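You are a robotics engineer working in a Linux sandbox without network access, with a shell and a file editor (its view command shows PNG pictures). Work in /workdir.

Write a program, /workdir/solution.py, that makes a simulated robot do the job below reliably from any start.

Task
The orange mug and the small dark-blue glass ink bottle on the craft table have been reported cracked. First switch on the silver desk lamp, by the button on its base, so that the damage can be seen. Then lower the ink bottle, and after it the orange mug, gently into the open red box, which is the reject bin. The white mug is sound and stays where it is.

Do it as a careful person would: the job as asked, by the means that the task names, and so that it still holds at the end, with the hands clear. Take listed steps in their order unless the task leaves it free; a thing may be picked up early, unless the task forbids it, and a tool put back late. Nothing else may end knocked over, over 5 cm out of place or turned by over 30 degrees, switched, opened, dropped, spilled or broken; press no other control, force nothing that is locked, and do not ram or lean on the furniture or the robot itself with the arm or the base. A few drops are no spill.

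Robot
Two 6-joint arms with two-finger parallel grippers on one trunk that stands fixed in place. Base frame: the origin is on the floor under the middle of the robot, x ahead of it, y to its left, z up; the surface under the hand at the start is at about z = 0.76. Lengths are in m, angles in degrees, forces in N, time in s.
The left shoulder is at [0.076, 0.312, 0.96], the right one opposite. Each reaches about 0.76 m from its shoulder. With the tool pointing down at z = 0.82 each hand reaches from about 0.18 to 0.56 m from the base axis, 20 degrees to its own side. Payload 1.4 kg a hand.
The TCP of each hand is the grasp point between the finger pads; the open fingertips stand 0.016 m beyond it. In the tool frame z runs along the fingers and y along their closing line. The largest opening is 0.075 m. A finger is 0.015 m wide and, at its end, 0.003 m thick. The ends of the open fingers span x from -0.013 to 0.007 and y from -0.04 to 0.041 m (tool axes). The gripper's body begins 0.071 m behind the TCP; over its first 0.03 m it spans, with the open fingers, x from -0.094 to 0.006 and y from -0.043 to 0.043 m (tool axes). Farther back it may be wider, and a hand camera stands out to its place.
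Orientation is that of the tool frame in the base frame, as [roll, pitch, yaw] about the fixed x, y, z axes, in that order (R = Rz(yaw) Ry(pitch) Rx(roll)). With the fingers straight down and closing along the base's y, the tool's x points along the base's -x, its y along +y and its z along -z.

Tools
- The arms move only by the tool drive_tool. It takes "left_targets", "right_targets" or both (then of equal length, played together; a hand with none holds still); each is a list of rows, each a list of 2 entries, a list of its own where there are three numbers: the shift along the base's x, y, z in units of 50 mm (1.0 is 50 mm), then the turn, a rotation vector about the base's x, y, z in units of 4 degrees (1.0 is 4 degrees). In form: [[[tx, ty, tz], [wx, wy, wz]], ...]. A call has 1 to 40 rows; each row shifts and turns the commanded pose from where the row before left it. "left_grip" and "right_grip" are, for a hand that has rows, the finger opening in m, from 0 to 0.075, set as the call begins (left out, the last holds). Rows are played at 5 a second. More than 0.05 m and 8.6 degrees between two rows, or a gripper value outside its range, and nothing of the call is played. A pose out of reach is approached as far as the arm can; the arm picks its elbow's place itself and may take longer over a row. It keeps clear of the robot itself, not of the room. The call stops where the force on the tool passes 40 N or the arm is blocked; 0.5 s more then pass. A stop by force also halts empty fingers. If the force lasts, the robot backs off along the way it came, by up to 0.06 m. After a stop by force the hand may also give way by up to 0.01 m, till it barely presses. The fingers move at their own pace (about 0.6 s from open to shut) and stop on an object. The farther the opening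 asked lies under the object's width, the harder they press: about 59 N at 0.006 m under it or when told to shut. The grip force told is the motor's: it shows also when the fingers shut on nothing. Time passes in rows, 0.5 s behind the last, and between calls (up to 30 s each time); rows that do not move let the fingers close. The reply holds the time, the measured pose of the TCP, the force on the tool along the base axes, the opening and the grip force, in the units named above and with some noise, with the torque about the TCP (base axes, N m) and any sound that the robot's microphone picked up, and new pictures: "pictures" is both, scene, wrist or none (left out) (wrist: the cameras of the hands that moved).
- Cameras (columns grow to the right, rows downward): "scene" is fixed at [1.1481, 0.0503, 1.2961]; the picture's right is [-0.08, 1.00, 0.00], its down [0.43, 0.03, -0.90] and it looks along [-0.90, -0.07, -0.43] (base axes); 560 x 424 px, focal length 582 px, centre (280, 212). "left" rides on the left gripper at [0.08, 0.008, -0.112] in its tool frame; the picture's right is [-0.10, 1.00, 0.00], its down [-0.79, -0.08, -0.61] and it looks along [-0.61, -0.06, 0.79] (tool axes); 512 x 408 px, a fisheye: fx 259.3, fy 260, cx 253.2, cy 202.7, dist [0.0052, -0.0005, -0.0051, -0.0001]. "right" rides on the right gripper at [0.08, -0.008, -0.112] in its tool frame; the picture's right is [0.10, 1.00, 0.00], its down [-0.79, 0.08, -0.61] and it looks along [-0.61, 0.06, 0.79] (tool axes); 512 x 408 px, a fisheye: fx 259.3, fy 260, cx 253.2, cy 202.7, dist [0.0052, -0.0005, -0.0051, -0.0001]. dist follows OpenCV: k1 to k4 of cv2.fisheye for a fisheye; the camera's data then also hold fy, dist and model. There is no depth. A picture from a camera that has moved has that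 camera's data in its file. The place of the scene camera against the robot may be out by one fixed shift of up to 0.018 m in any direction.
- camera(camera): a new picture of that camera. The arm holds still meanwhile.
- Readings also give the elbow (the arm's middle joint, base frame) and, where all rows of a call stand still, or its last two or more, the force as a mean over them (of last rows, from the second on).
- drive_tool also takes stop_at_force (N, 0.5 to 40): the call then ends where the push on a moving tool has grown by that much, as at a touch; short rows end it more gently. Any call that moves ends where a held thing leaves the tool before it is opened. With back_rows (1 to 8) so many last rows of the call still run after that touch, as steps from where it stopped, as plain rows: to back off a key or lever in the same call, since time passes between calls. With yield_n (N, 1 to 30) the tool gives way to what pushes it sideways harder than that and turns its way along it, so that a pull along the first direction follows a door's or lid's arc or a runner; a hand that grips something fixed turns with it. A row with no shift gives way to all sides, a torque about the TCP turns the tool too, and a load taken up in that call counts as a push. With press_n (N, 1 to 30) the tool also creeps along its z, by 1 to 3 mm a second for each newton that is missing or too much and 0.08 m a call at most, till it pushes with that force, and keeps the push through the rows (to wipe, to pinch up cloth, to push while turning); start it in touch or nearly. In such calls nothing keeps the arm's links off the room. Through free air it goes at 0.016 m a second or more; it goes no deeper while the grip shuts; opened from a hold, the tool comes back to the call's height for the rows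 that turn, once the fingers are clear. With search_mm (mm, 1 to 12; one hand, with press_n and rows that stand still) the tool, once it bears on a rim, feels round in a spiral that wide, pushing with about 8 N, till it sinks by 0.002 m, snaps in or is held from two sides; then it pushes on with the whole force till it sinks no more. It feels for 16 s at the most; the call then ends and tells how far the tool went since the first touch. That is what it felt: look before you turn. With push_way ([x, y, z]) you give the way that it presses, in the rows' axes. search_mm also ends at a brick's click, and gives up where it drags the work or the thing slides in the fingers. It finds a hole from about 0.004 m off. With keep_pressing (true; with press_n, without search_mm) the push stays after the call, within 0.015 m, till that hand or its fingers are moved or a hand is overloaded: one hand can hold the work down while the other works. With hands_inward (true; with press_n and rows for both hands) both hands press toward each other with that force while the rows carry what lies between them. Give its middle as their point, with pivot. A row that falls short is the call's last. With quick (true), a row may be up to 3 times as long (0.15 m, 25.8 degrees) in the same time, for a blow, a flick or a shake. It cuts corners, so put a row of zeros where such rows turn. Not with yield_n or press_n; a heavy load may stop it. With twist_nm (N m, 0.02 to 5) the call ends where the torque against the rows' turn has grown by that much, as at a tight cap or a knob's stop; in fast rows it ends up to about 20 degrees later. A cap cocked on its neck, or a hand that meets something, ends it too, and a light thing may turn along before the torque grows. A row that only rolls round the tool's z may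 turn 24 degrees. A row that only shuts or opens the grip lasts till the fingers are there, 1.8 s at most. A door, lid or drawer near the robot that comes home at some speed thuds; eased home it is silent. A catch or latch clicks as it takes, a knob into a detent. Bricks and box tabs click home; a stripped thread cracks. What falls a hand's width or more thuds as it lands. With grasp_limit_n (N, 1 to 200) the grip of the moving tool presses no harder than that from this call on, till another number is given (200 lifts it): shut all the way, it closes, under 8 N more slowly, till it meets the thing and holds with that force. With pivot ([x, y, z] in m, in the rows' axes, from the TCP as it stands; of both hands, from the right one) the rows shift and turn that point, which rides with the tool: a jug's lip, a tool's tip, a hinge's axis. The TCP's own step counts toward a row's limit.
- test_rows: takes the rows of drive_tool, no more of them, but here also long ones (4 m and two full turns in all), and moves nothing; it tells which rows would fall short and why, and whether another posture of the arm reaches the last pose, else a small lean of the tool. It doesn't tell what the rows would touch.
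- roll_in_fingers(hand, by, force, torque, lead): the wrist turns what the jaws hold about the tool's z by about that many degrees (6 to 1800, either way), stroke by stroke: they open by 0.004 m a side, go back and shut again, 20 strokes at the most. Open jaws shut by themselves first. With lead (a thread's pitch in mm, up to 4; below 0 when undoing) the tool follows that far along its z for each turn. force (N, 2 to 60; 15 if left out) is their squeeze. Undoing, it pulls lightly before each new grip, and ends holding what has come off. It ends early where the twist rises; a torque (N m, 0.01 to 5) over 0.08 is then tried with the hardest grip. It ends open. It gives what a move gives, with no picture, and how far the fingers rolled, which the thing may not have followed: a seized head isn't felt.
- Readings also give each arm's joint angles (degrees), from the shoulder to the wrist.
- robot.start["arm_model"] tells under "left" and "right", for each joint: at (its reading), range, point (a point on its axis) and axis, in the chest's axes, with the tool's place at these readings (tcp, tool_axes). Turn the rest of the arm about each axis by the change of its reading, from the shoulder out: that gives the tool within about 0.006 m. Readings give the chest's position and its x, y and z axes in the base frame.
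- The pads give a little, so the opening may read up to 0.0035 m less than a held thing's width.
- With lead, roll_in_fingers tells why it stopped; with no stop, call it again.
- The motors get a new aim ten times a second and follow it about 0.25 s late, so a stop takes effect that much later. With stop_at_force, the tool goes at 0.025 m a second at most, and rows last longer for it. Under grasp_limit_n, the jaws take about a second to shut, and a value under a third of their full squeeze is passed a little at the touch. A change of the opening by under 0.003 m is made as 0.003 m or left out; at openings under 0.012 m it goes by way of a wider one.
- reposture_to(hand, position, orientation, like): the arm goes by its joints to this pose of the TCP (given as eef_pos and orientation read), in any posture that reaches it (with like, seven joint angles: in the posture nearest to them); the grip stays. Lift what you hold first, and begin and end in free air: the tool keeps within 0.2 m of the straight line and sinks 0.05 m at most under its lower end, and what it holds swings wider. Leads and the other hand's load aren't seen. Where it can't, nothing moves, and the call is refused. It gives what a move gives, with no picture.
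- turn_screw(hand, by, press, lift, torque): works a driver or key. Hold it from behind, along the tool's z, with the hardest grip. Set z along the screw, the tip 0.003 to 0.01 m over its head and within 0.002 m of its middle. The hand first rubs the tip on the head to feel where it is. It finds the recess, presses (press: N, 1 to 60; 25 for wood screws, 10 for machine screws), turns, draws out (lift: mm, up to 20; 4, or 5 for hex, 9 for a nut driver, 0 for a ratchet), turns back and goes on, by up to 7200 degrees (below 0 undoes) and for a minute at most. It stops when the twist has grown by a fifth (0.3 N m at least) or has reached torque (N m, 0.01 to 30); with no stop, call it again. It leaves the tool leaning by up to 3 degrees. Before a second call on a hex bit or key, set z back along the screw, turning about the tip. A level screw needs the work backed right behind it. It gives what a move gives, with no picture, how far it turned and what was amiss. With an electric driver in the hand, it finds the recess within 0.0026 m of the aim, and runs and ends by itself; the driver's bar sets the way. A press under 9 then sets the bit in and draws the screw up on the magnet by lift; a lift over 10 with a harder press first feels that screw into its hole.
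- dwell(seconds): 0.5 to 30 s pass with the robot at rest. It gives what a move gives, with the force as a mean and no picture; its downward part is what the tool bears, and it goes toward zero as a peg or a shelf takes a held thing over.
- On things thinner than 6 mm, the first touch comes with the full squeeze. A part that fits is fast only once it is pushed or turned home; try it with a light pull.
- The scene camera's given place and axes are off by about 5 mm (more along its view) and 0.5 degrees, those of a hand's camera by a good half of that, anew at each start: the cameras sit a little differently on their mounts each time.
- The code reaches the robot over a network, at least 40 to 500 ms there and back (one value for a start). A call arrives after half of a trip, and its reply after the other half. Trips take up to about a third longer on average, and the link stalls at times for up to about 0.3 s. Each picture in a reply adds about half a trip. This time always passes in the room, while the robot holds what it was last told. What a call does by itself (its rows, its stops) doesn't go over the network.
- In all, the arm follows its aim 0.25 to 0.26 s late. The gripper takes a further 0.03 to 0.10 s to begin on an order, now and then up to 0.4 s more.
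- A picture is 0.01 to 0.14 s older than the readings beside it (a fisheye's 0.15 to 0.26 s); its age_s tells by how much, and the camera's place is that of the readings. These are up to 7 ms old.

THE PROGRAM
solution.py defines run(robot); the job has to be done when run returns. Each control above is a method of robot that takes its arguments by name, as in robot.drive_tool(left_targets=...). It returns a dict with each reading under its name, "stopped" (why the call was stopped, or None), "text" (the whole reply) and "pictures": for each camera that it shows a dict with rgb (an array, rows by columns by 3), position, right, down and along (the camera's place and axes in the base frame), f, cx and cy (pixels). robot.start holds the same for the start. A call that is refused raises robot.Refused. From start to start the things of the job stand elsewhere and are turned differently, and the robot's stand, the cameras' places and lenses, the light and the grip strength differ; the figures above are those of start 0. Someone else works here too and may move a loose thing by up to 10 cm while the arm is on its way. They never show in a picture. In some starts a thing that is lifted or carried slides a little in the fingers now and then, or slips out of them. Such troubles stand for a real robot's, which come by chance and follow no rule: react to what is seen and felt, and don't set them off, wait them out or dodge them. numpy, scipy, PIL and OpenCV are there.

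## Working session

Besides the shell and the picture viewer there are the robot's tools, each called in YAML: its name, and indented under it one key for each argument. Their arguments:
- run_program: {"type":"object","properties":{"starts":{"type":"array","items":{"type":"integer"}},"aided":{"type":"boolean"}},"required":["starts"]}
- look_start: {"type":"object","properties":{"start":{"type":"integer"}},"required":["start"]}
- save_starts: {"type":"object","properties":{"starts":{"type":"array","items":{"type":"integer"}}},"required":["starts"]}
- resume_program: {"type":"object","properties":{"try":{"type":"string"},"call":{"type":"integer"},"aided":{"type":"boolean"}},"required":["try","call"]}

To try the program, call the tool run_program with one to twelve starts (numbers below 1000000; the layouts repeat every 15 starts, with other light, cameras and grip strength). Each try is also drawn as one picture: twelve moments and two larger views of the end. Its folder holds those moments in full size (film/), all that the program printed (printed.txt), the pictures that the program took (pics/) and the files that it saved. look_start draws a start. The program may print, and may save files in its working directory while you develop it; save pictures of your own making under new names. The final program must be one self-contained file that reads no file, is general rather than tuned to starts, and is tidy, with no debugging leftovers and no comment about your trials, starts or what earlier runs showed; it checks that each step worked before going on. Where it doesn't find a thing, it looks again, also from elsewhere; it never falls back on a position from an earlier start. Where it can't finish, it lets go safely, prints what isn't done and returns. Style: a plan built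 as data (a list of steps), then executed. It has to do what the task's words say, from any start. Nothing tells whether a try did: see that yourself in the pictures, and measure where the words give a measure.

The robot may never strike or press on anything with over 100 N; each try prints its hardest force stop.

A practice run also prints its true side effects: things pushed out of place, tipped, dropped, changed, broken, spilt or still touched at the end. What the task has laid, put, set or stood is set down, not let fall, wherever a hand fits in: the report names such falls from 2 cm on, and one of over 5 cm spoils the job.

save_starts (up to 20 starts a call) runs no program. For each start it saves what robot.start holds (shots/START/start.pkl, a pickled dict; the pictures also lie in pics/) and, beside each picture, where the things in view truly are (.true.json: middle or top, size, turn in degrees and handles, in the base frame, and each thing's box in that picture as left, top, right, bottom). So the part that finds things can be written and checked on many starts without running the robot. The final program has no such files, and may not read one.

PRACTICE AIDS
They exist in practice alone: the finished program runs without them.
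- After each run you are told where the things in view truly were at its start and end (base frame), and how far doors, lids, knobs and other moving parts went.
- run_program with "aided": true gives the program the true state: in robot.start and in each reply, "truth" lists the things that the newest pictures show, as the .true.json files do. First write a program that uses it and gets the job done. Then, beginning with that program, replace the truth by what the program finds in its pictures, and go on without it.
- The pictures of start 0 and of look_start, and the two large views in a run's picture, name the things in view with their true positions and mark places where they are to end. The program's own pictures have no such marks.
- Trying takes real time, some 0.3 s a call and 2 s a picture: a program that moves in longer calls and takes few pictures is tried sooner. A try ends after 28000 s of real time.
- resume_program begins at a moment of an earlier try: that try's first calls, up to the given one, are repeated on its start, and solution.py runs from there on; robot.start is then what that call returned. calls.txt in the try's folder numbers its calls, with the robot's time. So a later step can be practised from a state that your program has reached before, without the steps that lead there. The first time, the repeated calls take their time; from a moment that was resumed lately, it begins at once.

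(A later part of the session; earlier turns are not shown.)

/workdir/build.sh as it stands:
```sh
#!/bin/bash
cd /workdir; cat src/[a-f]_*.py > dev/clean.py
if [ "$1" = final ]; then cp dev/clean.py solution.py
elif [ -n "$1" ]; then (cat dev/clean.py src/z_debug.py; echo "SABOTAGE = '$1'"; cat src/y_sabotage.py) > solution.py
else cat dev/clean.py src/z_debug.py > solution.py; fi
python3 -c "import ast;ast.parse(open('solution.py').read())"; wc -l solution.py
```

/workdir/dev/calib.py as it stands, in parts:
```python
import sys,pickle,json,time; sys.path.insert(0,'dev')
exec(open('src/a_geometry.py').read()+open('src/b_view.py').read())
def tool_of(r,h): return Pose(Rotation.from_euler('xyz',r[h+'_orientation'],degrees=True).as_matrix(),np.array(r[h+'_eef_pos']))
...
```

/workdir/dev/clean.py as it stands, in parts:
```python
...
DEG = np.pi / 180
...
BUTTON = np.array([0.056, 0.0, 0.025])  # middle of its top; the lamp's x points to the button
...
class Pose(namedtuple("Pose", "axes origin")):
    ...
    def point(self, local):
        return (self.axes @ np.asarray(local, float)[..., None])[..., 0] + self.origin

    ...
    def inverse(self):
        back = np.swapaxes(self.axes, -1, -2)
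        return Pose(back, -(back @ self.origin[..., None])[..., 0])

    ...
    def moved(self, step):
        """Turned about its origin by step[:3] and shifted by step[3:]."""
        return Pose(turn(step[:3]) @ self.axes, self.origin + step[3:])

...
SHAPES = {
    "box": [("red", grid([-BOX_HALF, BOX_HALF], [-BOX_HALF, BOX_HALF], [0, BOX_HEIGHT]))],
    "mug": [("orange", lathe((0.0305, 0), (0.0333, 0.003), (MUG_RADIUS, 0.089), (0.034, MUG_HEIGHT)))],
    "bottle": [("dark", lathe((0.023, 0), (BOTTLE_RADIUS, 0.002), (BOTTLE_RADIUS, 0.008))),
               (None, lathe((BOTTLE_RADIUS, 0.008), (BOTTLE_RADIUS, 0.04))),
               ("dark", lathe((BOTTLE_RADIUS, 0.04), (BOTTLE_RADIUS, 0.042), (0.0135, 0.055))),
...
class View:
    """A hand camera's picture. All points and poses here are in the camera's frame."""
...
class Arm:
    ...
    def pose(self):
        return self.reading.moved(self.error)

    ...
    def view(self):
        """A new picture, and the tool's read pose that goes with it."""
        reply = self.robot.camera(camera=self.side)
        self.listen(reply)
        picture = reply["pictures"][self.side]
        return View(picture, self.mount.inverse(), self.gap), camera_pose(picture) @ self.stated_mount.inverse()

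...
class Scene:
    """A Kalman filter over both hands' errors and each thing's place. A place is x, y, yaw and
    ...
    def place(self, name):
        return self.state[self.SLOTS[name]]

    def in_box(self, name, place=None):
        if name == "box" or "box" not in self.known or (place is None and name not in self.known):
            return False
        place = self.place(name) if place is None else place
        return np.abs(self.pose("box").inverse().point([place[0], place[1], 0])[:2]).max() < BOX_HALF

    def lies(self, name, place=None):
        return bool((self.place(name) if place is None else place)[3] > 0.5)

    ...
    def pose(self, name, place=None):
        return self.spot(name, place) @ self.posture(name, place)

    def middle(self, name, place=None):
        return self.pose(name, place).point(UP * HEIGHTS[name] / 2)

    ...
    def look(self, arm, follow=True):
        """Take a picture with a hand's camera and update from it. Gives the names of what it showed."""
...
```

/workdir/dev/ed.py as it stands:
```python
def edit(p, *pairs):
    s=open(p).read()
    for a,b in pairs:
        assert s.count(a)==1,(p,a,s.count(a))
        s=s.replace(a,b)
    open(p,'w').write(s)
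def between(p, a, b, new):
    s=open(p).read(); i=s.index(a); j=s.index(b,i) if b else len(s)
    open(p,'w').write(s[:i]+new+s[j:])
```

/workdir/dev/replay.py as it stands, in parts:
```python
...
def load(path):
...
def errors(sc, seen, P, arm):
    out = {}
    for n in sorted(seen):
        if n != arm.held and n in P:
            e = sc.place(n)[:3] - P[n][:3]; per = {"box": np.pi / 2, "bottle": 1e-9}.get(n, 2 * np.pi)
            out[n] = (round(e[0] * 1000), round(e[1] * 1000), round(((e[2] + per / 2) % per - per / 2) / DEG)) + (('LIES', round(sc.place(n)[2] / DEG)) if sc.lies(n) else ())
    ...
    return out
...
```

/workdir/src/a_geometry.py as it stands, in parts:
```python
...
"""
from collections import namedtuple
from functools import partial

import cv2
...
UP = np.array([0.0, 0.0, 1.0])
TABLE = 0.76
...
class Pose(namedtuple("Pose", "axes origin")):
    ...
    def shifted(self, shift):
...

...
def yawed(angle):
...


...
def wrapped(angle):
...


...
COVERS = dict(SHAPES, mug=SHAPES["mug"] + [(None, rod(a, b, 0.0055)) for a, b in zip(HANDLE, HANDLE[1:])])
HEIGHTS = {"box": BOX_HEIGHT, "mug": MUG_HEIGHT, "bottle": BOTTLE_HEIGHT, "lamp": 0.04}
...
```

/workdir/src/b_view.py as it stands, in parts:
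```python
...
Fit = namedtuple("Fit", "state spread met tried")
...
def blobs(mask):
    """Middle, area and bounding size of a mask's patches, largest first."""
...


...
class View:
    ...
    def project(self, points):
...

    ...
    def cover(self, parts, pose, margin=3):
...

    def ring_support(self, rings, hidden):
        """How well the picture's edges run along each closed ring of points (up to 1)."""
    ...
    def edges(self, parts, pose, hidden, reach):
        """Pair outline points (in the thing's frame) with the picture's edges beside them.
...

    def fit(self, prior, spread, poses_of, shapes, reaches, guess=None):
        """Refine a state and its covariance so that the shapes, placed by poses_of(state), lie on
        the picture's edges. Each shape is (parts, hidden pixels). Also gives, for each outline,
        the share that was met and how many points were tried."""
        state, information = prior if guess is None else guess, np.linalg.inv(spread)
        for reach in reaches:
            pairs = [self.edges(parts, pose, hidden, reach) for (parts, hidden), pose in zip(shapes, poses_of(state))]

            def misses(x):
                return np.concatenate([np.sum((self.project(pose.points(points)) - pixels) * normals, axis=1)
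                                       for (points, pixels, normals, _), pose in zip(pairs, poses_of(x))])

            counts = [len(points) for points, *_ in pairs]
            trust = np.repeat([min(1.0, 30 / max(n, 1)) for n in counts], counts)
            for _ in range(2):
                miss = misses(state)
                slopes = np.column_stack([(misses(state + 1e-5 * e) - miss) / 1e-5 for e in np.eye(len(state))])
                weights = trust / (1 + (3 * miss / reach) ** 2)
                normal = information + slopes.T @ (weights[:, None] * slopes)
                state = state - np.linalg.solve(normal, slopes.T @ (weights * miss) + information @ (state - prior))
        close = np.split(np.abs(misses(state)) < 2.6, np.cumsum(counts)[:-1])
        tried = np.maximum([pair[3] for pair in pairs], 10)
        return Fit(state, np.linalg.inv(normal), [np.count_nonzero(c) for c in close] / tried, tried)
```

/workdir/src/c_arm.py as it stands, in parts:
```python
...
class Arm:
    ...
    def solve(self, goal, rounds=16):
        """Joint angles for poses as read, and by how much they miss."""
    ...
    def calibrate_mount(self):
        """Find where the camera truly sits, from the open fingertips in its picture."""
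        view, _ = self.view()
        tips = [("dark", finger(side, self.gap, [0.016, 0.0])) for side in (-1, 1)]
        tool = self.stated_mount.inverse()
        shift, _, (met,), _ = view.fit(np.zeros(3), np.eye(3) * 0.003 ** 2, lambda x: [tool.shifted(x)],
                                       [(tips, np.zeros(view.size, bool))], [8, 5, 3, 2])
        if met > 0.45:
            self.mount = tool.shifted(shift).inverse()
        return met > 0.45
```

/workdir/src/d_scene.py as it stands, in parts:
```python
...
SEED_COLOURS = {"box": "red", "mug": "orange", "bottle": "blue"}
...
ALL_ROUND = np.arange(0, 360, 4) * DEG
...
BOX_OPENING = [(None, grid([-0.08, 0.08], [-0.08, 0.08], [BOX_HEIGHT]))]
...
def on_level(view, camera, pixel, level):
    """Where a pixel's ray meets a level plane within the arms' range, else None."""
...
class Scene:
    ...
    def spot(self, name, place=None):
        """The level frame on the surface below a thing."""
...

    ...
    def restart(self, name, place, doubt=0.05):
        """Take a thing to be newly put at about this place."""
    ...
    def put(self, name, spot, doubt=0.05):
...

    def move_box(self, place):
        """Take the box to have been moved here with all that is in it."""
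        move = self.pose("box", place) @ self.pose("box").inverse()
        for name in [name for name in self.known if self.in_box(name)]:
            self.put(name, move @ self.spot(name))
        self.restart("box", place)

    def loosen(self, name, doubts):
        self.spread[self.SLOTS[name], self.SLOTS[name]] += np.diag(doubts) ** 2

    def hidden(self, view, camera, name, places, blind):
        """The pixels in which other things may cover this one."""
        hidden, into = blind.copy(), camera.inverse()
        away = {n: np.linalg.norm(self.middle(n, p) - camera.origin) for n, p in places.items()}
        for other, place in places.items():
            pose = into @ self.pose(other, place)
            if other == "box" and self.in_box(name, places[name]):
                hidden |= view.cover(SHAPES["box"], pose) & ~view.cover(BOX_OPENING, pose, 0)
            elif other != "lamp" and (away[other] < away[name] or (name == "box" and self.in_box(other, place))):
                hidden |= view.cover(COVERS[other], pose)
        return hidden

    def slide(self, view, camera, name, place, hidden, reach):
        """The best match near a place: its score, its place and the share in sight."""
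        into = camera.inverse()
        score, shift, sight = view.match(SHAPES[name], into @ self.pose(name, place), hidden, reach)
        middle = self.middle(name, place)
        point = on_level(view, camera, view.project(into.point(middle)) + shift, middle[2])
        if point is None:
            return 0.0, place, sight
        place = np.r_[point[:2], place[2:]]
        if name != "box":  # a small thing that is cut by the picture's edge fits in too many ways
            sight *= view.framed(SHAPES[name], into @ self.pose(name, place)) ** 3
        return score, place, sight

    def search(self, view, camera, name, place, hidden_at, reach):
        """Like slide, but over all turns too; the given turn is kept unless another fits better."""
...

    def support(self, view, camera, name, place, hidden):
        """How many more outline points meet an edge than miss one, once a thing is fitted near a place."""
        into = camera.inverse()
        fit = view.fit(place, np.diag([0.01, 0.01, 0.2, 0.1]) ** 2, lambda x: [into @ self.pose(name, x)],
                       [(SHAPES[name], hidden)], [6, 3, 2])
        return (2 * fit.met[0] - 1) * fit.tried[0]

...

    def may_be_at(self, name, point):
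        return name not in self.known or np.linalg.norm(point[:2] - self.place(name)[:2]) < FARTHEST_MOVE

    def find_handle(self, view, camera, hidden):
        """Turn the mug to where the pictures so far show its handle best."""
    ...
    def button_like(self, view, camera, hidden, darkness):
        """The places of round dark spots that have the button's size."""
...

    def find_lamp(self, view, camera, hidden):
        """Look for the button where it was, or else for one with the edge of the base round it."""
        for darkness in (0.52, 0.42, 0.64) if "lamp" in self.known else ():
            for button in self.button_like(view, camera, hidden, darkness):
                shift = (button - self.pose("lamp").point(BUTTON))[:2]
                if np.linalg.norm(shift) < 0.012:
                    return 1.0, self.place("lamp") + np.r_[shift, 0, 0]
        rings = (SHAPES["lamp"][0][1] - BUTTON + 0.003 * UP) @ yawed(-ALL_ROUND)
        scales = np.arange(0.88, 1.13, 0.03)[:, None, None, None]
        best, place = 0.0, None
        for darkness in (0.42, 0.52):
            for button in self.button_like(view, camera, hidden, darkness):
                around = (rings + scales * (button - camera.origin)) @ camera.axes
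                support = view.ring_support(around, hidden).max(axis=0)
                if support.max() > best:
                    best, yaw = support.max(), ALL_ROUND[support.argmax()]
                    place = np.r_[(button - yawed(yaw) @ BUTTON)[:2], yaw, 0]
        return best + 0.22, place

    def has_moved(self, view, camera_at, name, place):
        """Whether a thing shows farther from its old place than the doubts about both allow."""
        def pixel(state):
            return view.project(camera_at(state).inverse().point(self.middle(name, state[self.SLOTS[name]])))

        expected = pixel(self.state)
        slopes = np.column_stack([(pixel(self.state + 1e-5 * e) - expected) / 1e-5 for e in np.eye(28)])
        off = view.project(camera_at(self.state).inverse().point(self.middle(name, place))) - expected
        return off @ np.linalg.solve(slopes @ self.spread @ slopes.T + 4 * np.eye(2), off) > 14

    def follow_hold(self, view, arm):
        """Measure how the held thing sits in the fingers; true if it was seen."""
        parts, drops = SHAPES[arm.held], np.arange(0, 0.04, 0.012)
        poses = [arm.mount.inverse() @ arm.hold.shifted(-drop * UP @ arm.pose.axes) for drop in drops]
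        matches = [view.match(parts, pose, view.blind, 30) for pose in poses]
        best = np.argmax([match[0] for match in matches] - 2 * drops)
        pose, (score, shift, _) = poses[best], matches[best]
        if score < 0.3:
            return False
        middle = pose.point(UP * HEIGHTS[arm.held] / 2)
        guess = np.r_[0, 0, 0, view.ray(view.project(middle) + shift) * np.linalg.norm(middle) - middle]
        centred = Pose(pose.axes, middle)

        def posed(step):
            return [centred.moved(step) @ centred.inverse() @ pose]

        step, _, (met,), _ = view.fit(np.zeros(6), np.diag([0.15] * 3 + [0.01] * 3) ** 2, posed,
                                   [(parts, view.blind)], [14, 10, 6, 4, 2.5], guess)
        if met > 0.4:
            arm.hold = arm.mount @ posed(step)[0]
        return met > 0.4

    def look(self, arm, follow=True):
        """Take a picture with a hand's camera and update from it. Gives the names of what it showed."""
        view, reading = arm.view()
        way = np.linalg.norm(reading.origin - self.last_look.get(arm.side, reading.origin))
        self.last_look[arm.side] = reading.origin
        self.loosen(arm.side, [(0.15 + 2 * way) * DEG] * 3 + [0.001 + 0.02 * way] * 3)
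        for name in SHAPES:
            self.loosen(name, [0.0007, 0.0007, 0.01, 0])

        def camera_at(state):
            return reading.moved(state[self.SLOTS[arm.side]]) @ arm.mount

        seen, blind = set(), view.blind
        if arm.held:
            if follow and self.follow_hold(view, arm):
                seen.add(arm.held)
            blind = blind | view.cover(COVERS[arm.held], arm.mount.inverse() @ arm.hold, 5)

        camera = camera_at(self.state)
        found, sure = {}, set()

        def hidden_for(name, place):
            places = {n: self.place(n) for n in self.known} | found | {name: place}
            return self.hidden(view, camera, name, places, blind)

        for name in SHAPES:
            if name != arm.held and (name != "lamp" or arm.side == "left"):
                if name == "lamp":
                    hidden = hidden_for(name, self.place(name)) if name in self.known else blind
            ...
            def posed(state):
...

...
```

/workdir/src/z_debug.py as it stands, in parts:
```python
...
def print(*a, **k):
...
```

View /workdir/dev/g.png

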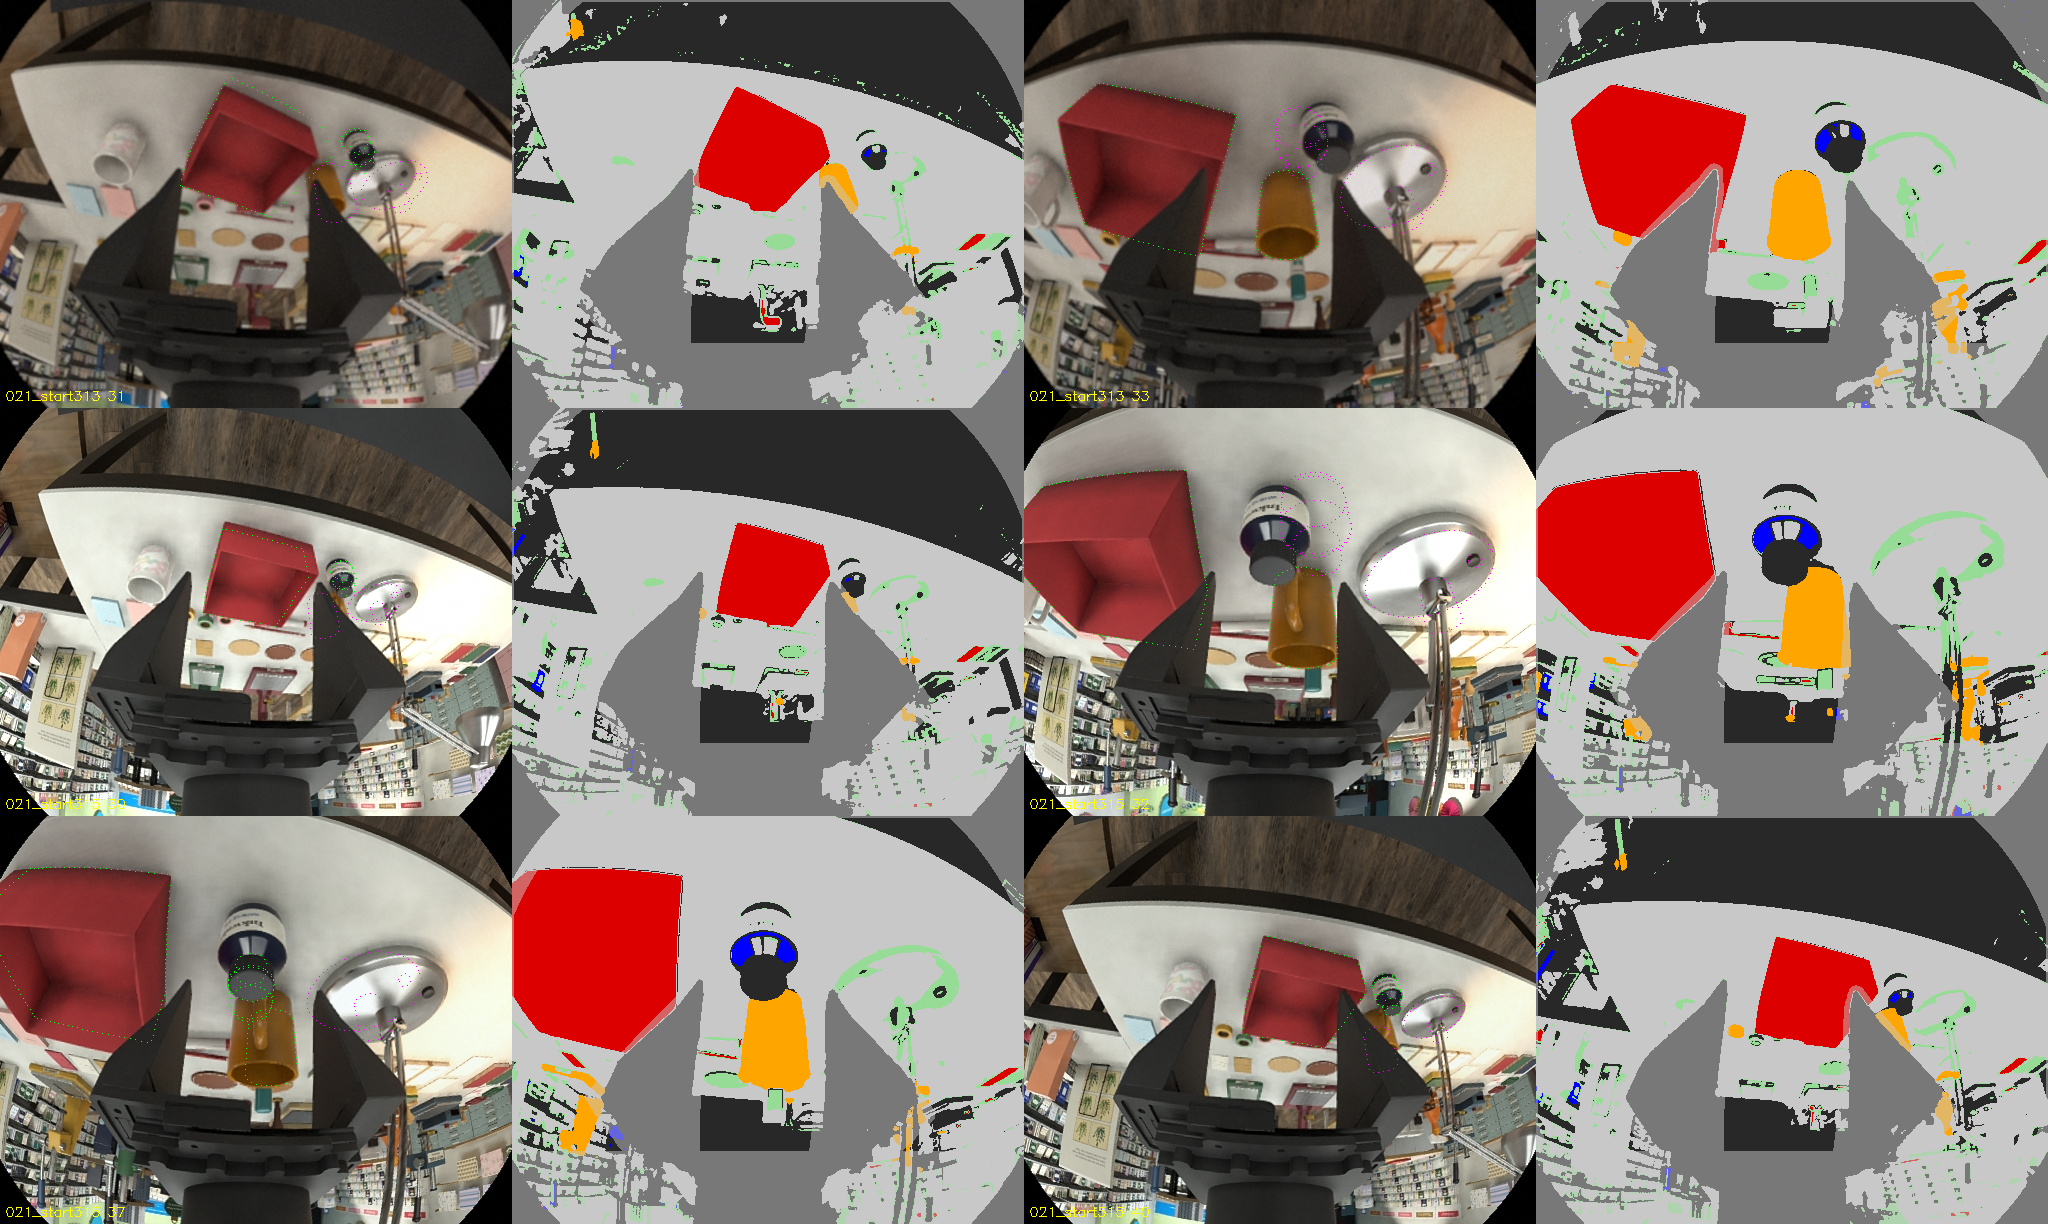

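```bash
cd /workdir/dev; cat > t_moved.py <<'E'
# displace one thing's believed place; compare its place relative to the hand with the undisturbed result
import sys, pickle, time, zlib
from replay import *
from multiprocessing import Pool
def rel(sc, arm, n):
    reading = arm.view()[1] if not hasattr(arm,'_r') else arm._r; arm._r = reading
    return reading.moved(arm.error).inverse().point(sc.middle(n) if n != 'lamp' else sc.pose(n).point(BUTTON))
def one(path):
    sc, arm, d = load(path); t0 = time.process_time()
    if '-l' in sys.argv: sc.may_lie |= {'bottle', 'mug'}
    known = set(sc.known); seen = sc.look(arm, **d['k']) - {arm.held}; t = time.process_time() - t0
    names = sorted(n for n in seen & known if not sc.in_box(n) and (n == 'lamp') == (arm.side == 'left'))
    if not names: return None
    r = np.random.default_rng(zlib.crc32(path.encode())); n = names[r.integers(len(names))]
    a, dist = r.uniform(-np.pi, np.pi), r.uniform(0.01, 0.1)
    sc2, arm2, _ = load(path); shift = dist * np.array([np.cos(a), np.sin(a)])
    if '-l' in sys.argv: sc2.may_lie |= {'bottle', 'mug'}
    for m in [n] + [m for m in known if n == 'box' and sc2.in_box(m)]: sc2.place(m)[:2] += shift
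    seen2 = sc2.look(arm2, **d['k'])
    errs = {m: np.linalg.norm(rel(sc, arm, m) - rel(sc2, arm2, m)) + (sc.lies(m) != sc2.lies(m)) if m in seen2 else np.nan for m in seen}
    return path, n, dist, errs, np.linalg.norm(arm.error[3:] - arm2.error[3:]), np.linalg.norm(arm.error[:3] - arm2.error[:3]) / DEG, t
if __name__ == '__main__':
    paths = sorted(sum([glob.glob(f'/workdir/runs/{g}/look*.pkl') for g in sys.argv[1:] if g[0] != '-'], []))
    with Pool(2) as p: R = [r for r in p.map(one, paths) if r]
    print('time', np.mean([r[6] for r in R]).round(2))
    for n in SHAPES:
        S = [r for r in R if r[1] == n]; e = np.array([r[3][n] for r in S]); o = np.array([max([v for m, v in r[3].items() if m != n and v == v] + [0]) for r in S])
        print(n, len(S), 'lost', np.isnan(e).sum(), 'wrong>6mm', (e > .006).sum(), '>15mm', (e > .015).sum(), '| others wrong>6', (o > .006).sum(), 'others lost', sum(any(v != v for m, v in r[3].items() if m != n) for r in S), '| hand>8mm', sum(r[4] > .008 for r in S), 'hand>2deg', sum(r[5] > 2 for r in S))
    if '-v' in sys.argv:
        for r in R:
            if not r[3][r[1]] < .008: print(r[0].split('/')[3] + ':' + r[0][-7:-4], r[1], '%.0f' % (r[2] * 1000), '%.0f' % (r[3][r[1]] * 1000), end=' | ')
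E
time OMP_NUM_THREADS=1 python3 t_moved.py '014*' '021*'; OMP_NUM_THREADS=1 python3 t_all.py v4 none '013*' '014*' '012_start9' '019*' '021*'
```

```text
time 0.18
box 231 lost 42 wrong>6mm 47 >15mm 32 | others wrong>6 8 others lost 11 | hand>8mm 24 hand>2deg 6
mug 80 lost 3 wrong>6mm 10 >15mm 4 | others wrong>6 3 others lost 1 | hand>8mm 3 hand>2deg 2
bottle 41 lost 0 wrong>6mm 2 >15mm 1 | others wrong>6 4 others lost 0 | hand>8mm 3 hand>2deg 2
lamp 54 lost 0 wrong>6mm 3 >15mm 0 | others wrong>6 1 others lost 0 | hand>8mm 1 hand>2deg 0
real	1m32.485s
user	2m50.468s
sys	0m9.368s
```

```bash
cd /workdir; rm -rf dev/src_v2; cp -r src dev/src_v2; python3 - <<'E'
import sys; sys.path.insert(0,'dev')
from ed import *
between('src/b_view.py','    def fit(self',None,'''    def fit(self, prior, spread, pose_of, parts, hidden, reaches, guess=None):
        """Refine a state and its covariance so that a shape, placed by pose_of(state), lies on the
        picture's edges. Also gives the share of its outline that was met and how many points were tried."""
        state, information = prior if guess is None else guess, np.linalg.inv(spread)
        for reach in reaches:
            points, pixels, normals, tried = self.edges(parts, pose_of(state), hidden, reach)

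            def misses(x):
                return np.sum((self.project(pose_of(x).points(points)) - pixels) * normals, axis=1)

            for _ in range(2):
                miss = misses(state)
                slopes = np.column_stack([(misses(state + 1e-5 * e) - miss) / 1e-5 for e in np.eye(len(state))])
                weights = 30 / max(len(points), 30) / (1 + (3 * miss / reach) ** 2)
                normal = information + slopes.T @ (weights[:, None] * slopes)
                state = state - np.linalg.solve(normal, slopes.T @ (weights * miss) + information @ (state - prior))
        met = np.count_nonzero(np.abs(misses(state)) < 2.6)
        return Fit(state, np.linalg.inv(normal), met / max(tried, 10), tried)
''')
between('src/c_arm.py','        shift, _, (met,), _ = view.fit',None,'''        fit = view.fit(np.zeros(3), np.eye(3) * 0.003 ** 2, tool.shifted, tips, np.zeros(view.size, bool), [8, 5, 3, 2])
        if fit.met > 0.45:
            self.mount = tool.shifted(fit.state).inverse()
        return fit.met > 0.45
''')
edit('src/a_geometry.py',("from collections import namedtuple\nfrom functools import partial\n","from collections import namedtuple\nfrom copy import deepcopy\n"))
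between('src/d_scene.py','    def move_box','    def loosen','''    def move(self, name, place):
        """Take a thing to have been moved here, with all that is in it."""
        move = self.pose(name, place) @ self.pose(name).inverse()
        for inside in [other for other in self.known if name == "box" and self.in_box(other)]:
            self.put(inside, move @ self.spot(inside))
        self.restart(name, place)

''')
between('src/d_scene.py','    def hidden(','    def slide','''    def hidden(self, view, camera, name, place, blind):
        """The pixels in which other things may cover one at this place."""
        hidden, into = blind.copy(), camera.inverse()
        away = np.linalg.norm(self.middle(name, place) - camera.origin)
        for other in self.known - {name, "lamp"}:
            pose = into @ self.pose(other)
            if other == "box" and self.in_box(name, place):
                hidden |= view.cover(SHAPES["box"], pose) & ~view.cover(BOX_OPENING, pose, 0)
            elif np.linalg.norm(self.middle(other) - camera.origin) < away or (name == "box" and self.in_box(other)):
                hidden |= view.cover(COVERS[other], pose)
        return hidden

''')
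between('src/d_scene.py','    def support(','    def may_be_at','''    def matches(self, view, camera, name, hidden_at):
        """Scores and places at which the picture may show a thing, first trying where it was."""
        if name in self.known:
            score, place, sight = self.search(view, camera, name, self.place(name).copy(), hidden_at, 30)
            if score > 0.55 and sight > (0.25 if name == "box" else 0.45):
                yield score, place
        for pixel, _, _ in blobs(view.masks[SEED_COLOURS[name]] * ~view.blind)[:5]:
            point = on_level(view, camera, pixel, TABLE + HEIGHTS[name] / 2)
            if point is not None and self.may_be_at(name, point):
                for lies in range(1 + (name in self.may_lie)):
                    seed = np.r_[point[:2], self.place(name)[2], lies]
                    score, place, sight = self.search(view, camera, name, seed, hidden_at, 40)
                    if score > 0.6 and sight > 0.6:
                        yield score, place

''')
between('src/d_scene.py','    def find_lamp','    def has_moved','''    def lamp_matches(self, view, camera, hidden):
        """The same for the lamp: its button where it was, or else one with the edge of the base round it."""
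        for darkness in (0.52, 0.42, 0.64) if "lamp" in self.known else ():
            for button in self.button_like(view, camera, hidden, darkness):
                shift = (button - self.pose("lamp").point(BUTTON))[:2]
                if np.linalg.norm(shift) < 0.012:
                    yield 1.0, self.place("lamp") + np.r_[shift, 0, 0]
        rings = (SHAPES["lamp"][0][1] - BUTTON + 0.003 * UP) @ yawed(-ALL_ROUND)
        scales = np.arange(0.88, 1.13, 0.03)[:, None, None, None]
        for darkness in (0.42, 0.52):
            for button in self.button_like(view, camera, hidden, darkness):
                support = view.ring_support((rings + scales * (button - camera.origin)) @ camera.axes, hidden).max(axis=0)
                if support.max() > 0.33:
                    yaw = ALL_ROUND[support.argmax()]
                    yield support.max() + 0.22, np.r_[(button - yawed(yaw) @ BUTTON)[:2], yaw, 0]

''')
edit('src/d_scene.py',('''        """Whether a thing shows farther from its old place than the doubts about both allow."""
''','''        """Whether a thing shows farther from its old place than the doubts about both allow."""
        if name not in self.known or np.abs(place[2:] - self.place(name)[2:]).max() > 12 * DEG:
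            return True

'''),('''    def follow_hold(self''','''    def refitted(self, view, camera_at, name, place, hidden, moved):
        """A copy of the scene with a thing fitted to the picture, starting from a place; and that fit."""
        scene, slot = deepcopy(self), self.SLOTS[name]
        if moved:
            scene.move(name, place)
        guess = scene.state.copy()
        guess[slot] = place
        fit = view.fit(scene.state, scene.spread, lambda x: camera_at(x).inverse() @ scene.pose(name, x[slot]),
                       SHAPES[name], hidden, [7, 5, 3, 2], guess)
        scene.state, scene.spread = fit.state, fit.spread
        if name == "mug":
            scene.find_handle(view, camera_at(fit.state), hidden)
        return scene, fit

    def locate(self, view, camera_at, name, blind):
        """Update from the match of a thing that the picture's edges bear out best; true if there is one."""
        camera, fitted = camera_at(self.state), []

        def hidden_at(place):
            return self.hidden(view, camera, name, place, blind)

        matches = (self.lamp_matches(view, camera, hidden_at(self.place(name)) if name in self.known else blind)
                   if name == "lamp" else self.matches(view, camera, name, hidden_at))
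        for score, place in matches:
            place[2] = self.place(name)[2] + wrapped(place[2] - self.place(name)[2])
            for moved in {self.has_moved(view, camera_at, name, place), True}:
                scene, fit = self.refitted(view, camera_at, name, place, hidden_at(place), moved)
                if fit.met > (0.1 if score > 0.85 else 0.4):
                    support = (fit.met - 0.3) * fit.tried * score * (1 - 0.12 * moved - 0.08 * place[3])
                    fitted.append((support, scene))
                if fit.met > 0.8:
                    break
            if fit.met > 0.8 and score > 0.7 and name in self.known - self.may_lie:
                break
        if fitted:
            vars(self).update(vars(max(fitted, key=lambda f: f[0])[1]))
        return bool(fitted)

    def follow_hold(self'''),('''            return [centred.moved(step) @ centred.inverse() @ pose]

        step, _, (met,), _ = view.fit(np.zeros(6), np.diag([0.15] * 3 + [0.01] * 3) ** 2, posed,
                                   [(parts, view.blind)], [14, 10, 6, 4, 2.5], guess)
        if met > 0.4:
            arm.hold = arm.mount @ posed(step)[0]
        return met > 0.4
''','''            return centred.moved(step) @ centred.inverse() @ pose

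        spread = np.diag([0.15] * 3 + [0.01] * 3) ** 2
        fit = view.fit(np.zeros(6), spread, posed, parts, view.blind, [14, 10, 6, 4, 2.5], guess)
        if fit.met > 0.4:
            arm.hold = arm.mount @ posed(fit.state)
        return fit.met > 0.4
'''))
between('src/d_scene.py','''
        camera = camera_at(self.state)
        found, sure''',None,'''        for name in SHAPES:
            if name != arm.held and (name != "lamp" or arm.side == "left") and self.locate(view, camera_at, name, blind):
                seen.add(name)
        arm.error = self.state[self.SLOTS[arm.side]].copy()
        return seen
''')
E
./build.sh; cd dev; OMP_NUM_THREADS=1 python3 t_all.py v5 v4 '013*' '014*' '012_start9' '019*' '021*' | cut -c1-5000; OMP_NUM_THREADS=1 python3 t_moved.py '014*' '021*'
```

```text
1455 solution.py
13_105:008 lamp~[7. 3. 3. 0.] mug~[ 3. -1.  1.  0.] | 13_109:050 -mug | 13_110:014 box~[-13.  -6. -15.   0.] | 13_110:030 mug~[ 12.   1. 169.   0.] | 13_111:004 bottle~[ 3.  1. -0.  0.] mug~[4. 0. 0. 0.] | 13_9:066 box~[15. -5. -0.  0.] | 14_200:014 mug~[ 4. -7.  1.  0.] | 14_201:004 bottle~[4. 1. 7. 0.] mug~[ 5. -0.  0.  0.] | 14_204:027 -mug | 14_210:008 +lamp | 19_306:004 mug~[4. 0. 0. 0.] | 19_306:014 mug~[ 16. -24.  87.   0.] | 19_309:012 mug~[  9. -14.   0.   0.] | 19_309:037 mug~[ 3. -9. 20.  0.] | 19_309:072 bottle~[  17.  -23. -106.    0.] | 19_311:004 +mug | 19_311:089 +mug | 19_312:033 +bottle | 21_309:010 mug~[ 3. -3.  0.  0.] | 21_311:031 +bottle | 21_311:033 box~[ 2. -3.  1.  0.] bottle~[ 2. -9.  6.  0.] mug~[ 0. -4. -0.  0.] | 21_313:031 box~[4. 3. 1. 0.] bottle~[-7. 30.  1.  0.] | 21_313:033 +bottle | 21_313:035 bottle~[-7. 26.  2.  0.] | 21_313:037 box~[-7.  2. -1.  0.] bottle~[-1. 10.  1.  0.] mug~[-2.  5.  0.  0.] | 21_314:004 box~[ 1.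  3. -0.  0.] bottle~[2. 4. 1. 0.] mug~[2. 4. 4. 0.] | 21_314:014 mug~[ 10. -15.   2.   0.] | 21_315:030 box~[-3. -4. -1.  0.] bottle~[ 14. -31.   0.   0.] | 21_315:032 +bottle -mug | 21_315:035 box~[-1. -3. -1.  0.] bottle~[ 14. -26.  -1.   0.] | 21_315:037 -mug | 
 31 of 937
time 0.23
box 230 lost 24 wrong>6mm 22 >15mm 11 | others wrong>6 3 others lost 1 | hand>8mm 23 hand>2deg 2
mug 79 lost 0 wrong>6mm 4 >15mm 0 | others wrong>6 1 others lost 1 | hand>8mm 0 hand>2deg 0
bottle 43 lost 0 wrong>6mm 0 >15mm 0 | others wrong>6 0 others lost 0 | hand>8mm 0 hand>2deg 0
lamp 54 lost 0 wrong>6mm 0 >15mm 0 | others wrong>6 0 others lost 0 | hand>8mm 0 hand>2deg 0
```

```bash
cd /workdir; python3 - <<'E'
import sys; sys.path.insert(0,'dev')
from ed import *
edit('src/d_scene.py',('''            for moved in {self.has_moved(view, camera_at, name, place), True}:
                scene, fit = self.refitted(view, camera_at, name, place, hidden_at(place), moved)
                if fit.met > (0.1 if score > 0.85 else 0.4):
                    support = (fit.met - 0.3) * fit.tried * score * (1 - 0.12 * moved - 0.08 * place[3])
                    fitted.append((support, scene))
                if fit.met > 0.8:
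                    break
''','''            moved = self.has_moved(view, camera_at, name, place)
            scene, fit = self.refitted(view, camera_at, name, place, hidden_at(place), moved)
            if not moved and fit.met < 0.8:
                other, better = self.refitted(view, camera_at, name, place, hidden_at(place), True)
                if better.met > max(0.75, fit.met + 0.15):
                    scene, fit, moved = other, better, True
            if fit.met > (0.1 if score > 0.85 else 0.4):
                fitted.append(((fit.met - 0.3) * fit.tried * score * (1 - 0.12 * moved - 0.08 * place[3]), scene))
'''))
E
./build.sh; cd dev; OMP_NUM_THREADS=1 python3 t_all.py v5 v4 '013*' '014*' '012_start9' '019*' '021*' | cut -c1-5000; OMP_NUM_THREADS=1 python3 t_moved.py '014*' '021*' -v
```

```text
1456 solution.py
13_105:008 mug~[ 3. -1.  1.  0.] lamp~[7. 3. 3. 0.] | 13_109:050 -mug | 13_110:014 box~[-13.  -6. -15.   0.] | 13_110:030 mug~[ 12.   1. 169.   0.] | 13_111:004 mug~[4. 0. 0. 0.] bottle~[ 3.  1. -0.  0.] | 13_9:066 box~[15. -5. -0.  0.] | 14_201:004 mug~[ 5. -0.  0.  0.] bottle~[4. 1. 7. 0.] | 14_204:027 -mug | 14_210:008 +lamp | 19_306:004 mug~[4. 0. 0. 0.] | 19_309:037 mug~[ 3. -9. 20.  0.] | 19_309:072 bottle~[  17.  -23. -106.    0.] | 19_311:004 +mug | 19_311:089 +mug | 19_312:033 +bottle | 21_311:031 +bottle | 21_311:033 mug~[ 0. -4. -0.  0.] box~[ 2. -3.  1.  0.] bottle~[ 2. -9.  6.  0.] | 21_313:031 box~[4. 3. 1. 0.] bottle~[-7. 30.  1.  0.] | 21_313:033 +bottle | 21_313:035 bottle~[-7. 26.  2.  0.] | 21_313:037 mug~[-2.  5.  0.  0.] box~[-7.  2. -1.  0.] bottle~[-1. 10.  1.  0.] | 21_314:004 mug~[2. 4. 4. 0.] box~[ 1.  3. -0.  0.] bottle~[2. 4. 1. 0.] | 21_315:030 box~[-3. -4. -1.  0.] bottle~[ 14. -31.   0.   0.] | 21_315:032 +bottle -mug |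 21_315:035 box~[-1. -3. -1.  0.] bottle~[ 14. -26.  -1.   0.] | 21_315:037 -mug | 
 26 of 937
time 0.22
box 230 lost 24 wrong>6mm 22 >15mm 11 | others wrong>6 3 others lost 1 | hand>8mm 23 hand>2deg 2
mug 79 lost 0 wrong>6mm 4 >15mm 0 | others wrong>6 1 others lost 1 | hand>8mm 0 hand>2deg 0
bottle 43 lost 0 wrong>6mm 0 >15mm 0 | others wrong>6 0 others lost 0 | hand>8mm 0 hand>2deg 0
lamp 54 lost 0 wrong>6mm 1 >15mm 0 | others wrong>6 0 others lost 0 | hand>8mm 0 hand>2deg 0
014_start200:030 box 53 49 | 014_start200:033 box 76 44 | 014_start200:041 box 58 9 | 014_start200:059 box 39 nan | 014_start200:067 box 95 15 | 014_start201:030 box 95 nan | 014_start201:041 box 79 nan | 014_start202:027 box 67 60 | 014_start202:030 box 26 nan | 014_start202:033 box 72 16 | 014_start202:071 box 53 nan | 014_start203:040 box 92 nan | 014_start203:045 box 59 nan | 014_start203:092 box 86 nan | 014_start204:051 box 55 nan | 014_start204:065 box 91 21 | 014_start205:031 box 62 nan | 014_start207:038 box 68 12 | 014_start207:042 box 35 nan | 014_start207:067 box 72 nan | 014_start208:068 mug 11 10 | 014_start209:032 mug 42 10 | 014_start209:062 box 96 nan | 014_start210:054 box 59 45 | 014_start210:064 box 59 nan | 014_start210:066 box 88 9 | 014_start210:073 box 43 nan | 014_start211:041 box 92 nan | 014_start211:060 box 74 17 | 021_start309:044 box 70 nan | 021_start309:050 box 84 nan | 021_start311:026 box 31 13 | 021_start311:040 box 78 nan | 021_start311:078 box 74 9 | 021_start313:048 box 98 11 | 021_start313:054 box 68 17 | 021_start313:065 box 60 47 | 021_start313:070 box 28 14 | 021_start313:074 box 48 13 | 021_start314:050 box 58 14 | 021_start314:056 box 95 8 | 021_start314:078 box 80 nan | 021_start315:047 box 85 nan | 021_start315:051 box 48 15 | 021_start315:081 box 60 29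 | 021_start316:049 box 51 nan | 021_start316:060 box 87 nan | 021_start316:062 box 97 nan | 
```

```bash
cd /workdir/dev; cat > t_met.py <<'E'
import sys
from replay import *
_fit=View.fit; _s=Scene.search; _r=Scene.refitted
def se(s,v,c,n,*a):
    r=_s(s,v,c,n,*a); print('      search',n,'%.2f'%r[0],r[1].round(3),'%.2f'%r[2]); return r
def rf(s,v,c,n,p,h,m):
    r=_r(s,v,c,n,p,h,m); print('   fit',n,'moved' if m else '','met %.2f'%r[1].met,r[1].tried,r[0].place(n).round(3)); return r
Scene.search,Scene.refitted=se,rf
for a in [a for a in sys.argv[1:] if a[0]!='-']:
    r,ks=a.split(':')
    for k in ks.split(','):
        sc,arm,d=load(glob.glob(f'/workdir/runs/{r}/look{int(k):03d}.pkl')[0]); print(r,k); sc.may_lie|={'bottle','mug'} if '-l' in sys.argv else set(); seen=sc.look(arm,**d['k']); print(errors(sc,seen,d['truth'],arm))
E
L="013_start110:14,30 013_start9:66 013_start109:50 014_start204:27 021_start315:32"; OMP_NUM_THREADS=1 python3 t_met.py $L; python3 replay.py $L -n >/dev/null
```

```text
013_start110 14
      search box 0.00 [ 0.308 -0.17   0.063  0.   ] 0.73
      search box 0.86 [ 0.306 -0.142  0.587  0.   ] 0.70
   fit box moved met 0.74 136 [ 0.311 -0.165  0.113  0.   ]
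      search mug 0.91 [ 0.452 -0.026  0.001  0.   ] 0.55
   fit mug  met 0.72 54 [ 0.444 -0.014  0.     0.   ]
   fit mug moved met 0.76 54 [ 0.445 -0.019  0.     0.   ]
      search mug 0.61 [ 0.434 -0.002  0.001  0.   ] 0.57
      search bottle 0.72 [ 0.324 -0.035 -0.223  0.   ] 1.00
   fit bottle  met 1.00 79 [ 0.324 -0.034 -0.222  0.   ]
   fit lamp  met 0.91 187 [0.402 0.106 2.586 0.   ]
{'bottle': (4, 5, 0), 'box': (9, 11, 4), 'lamp': (2, 9, 1), 'mug': (5, 5, 0)}
013_start110 30
      search box 1.00 [ 0.305 -0.171  0.054  0.   ] 0.90
   fit box  met 0.98 166 [ 0.306 -0.171  0.051  0.   ]
      search mug 0.92 [ 0.449 -0.016  0.001  0.   ] 0.59
   fit mug  met 0.39 70 [ 0.443 -0.017  0.     0.   ]
   fit mug moved met 0.36 77 [ 0.455 -0.012  0.07   0.   ]
      search mug 0.89 [ 0.465 -0.006  0.001  0.   ] 0.72
   fit mug moved met 0.59 75 [ 0.457 -0.015  2.932  0.   ]
      search bottle 0.96 [ 0.324 -0.034 -0.198  0.   ] 0.58
   fit bottle  met 0.99 72 [ 0.323 -0.035 -0.195  0.   ]
{'bottle': (3, 5, 0), 'box': (2, 4, 0), 'mug': (15, 4, 170)}
013_start9 66
      search box 0.95 [ 0.402 -0.18  -0.343  0.   ] 0.64
   fit box  met 0.76 156 [ 0.407 -0.183 -0.336  0.   ]
   fit box moved met 0.77 155 [ 0.406 -0.181 -0.338  0.   ]
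      search box 0.98 [ 0.422 -0.187 -0.343  0.   ] 0.62
   fit box  met 0.95 152 [ 0.421 -0.189 -0.342  0.   ]
      search bottle 0.91 [ 0.389 -0.186 -1.353  0.   ] 0.87
   fit bottle  met 0.99 76 [ 0.39  -0.187 -1.344  0.   ]
{'bottle': (-1, -7, 0), 'box': (0, -6, 2), 'mug': 'held'}
013_start109 50
      search box 0.94 [ 0.464 -0.155  0.767  0.   ] 0.89
   fit box  met 0.97 232 [ 0.462 -0.153  0.765  0.   ]
      search mug 0.96 [ 0.546  0.08  -0.002  0.   ] 0.45
      search mug 0.96 [ 0.546  0.082 -0.002  0.   ] 0.46
      search bottle 0.90 [ 0.434 -0.175  0.16   0.   ] 0.99
   fit bottle  met 0.98 58 [ 0.434 -0.175  0.3    0.   ]
{'bottle': (7, -4, 0), 'box': (7, -4, 1)}
014_start204 27
      search box 0.98 [ 0.429 -0.184 -0.35   0.   ] 0.83
   fit box  met 0.92 106 [ 0.43  -0.184 -0.351  0.   ]
      search mug 0.97 [0.497 0.031 0.    0.   ] 0.44
      search mug 0.98 [0.497 0.032 0.    0.   ] 0.45
      search bottle 0.90 [ 0.375  0.011 -0.029  0.   ] 1.00
   fit bottle  met 0.96 121 [ 0.375  0.011 -0.077  0.   ]
{'bottle': (375, 11, -4, 0), 'box': (430, -184, -20, 0)}
021_start315 32
      search box 0.92 [ 0.464 -0.153 -0.094  0.   ] 0.94
   fit box  met 0.54 166 [ 0.475 -0.137 -0.09   0.   ]
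   fit box moved met 0.54 164 [ 0.462 -0.151 -0.092  0.   ]
      search box 0.91 [ 0.461 -0.15  -0.094  0.   ] 0.95
   fit box  met 0.53 166 [ 0.475 -0.137 -0.09   0.   ]
   fit box moved met 0.53 165 [ 0.462 -0.151 -0.091  0.   ]
      search mug 0.79 [0.623 0.091 3.369 0.   ] 0.94
   fit mug moved met 0.23 83 [0.628 0.084 5.515 0.   ]
      search mug 0.82 [0.569 0.078 3.369 0.   ] 0.98
   fit mug moved met 0.00 78 [0.569 0.078 5.655 0.   ]
      search bottle 0.57 [0.466 0.043 0.032 0.   ] 1.00
   fit bottle moved met 0.23 92 [ 0.464  0.04  -0.049  0.   ]
      search bottle 0.57 [0.466 0.043 0.032 0.   ] 1.00
      search bottle 0.74 [0.512 0.035 2.912 1.   ] 1.00
   fit bottle moved met 0.54 72 [0.513 0.035 3.045 1.   ]
{'bottle': (80, 8, 0, 'LIES', 174), 'box': (9, 1, 2)}
```

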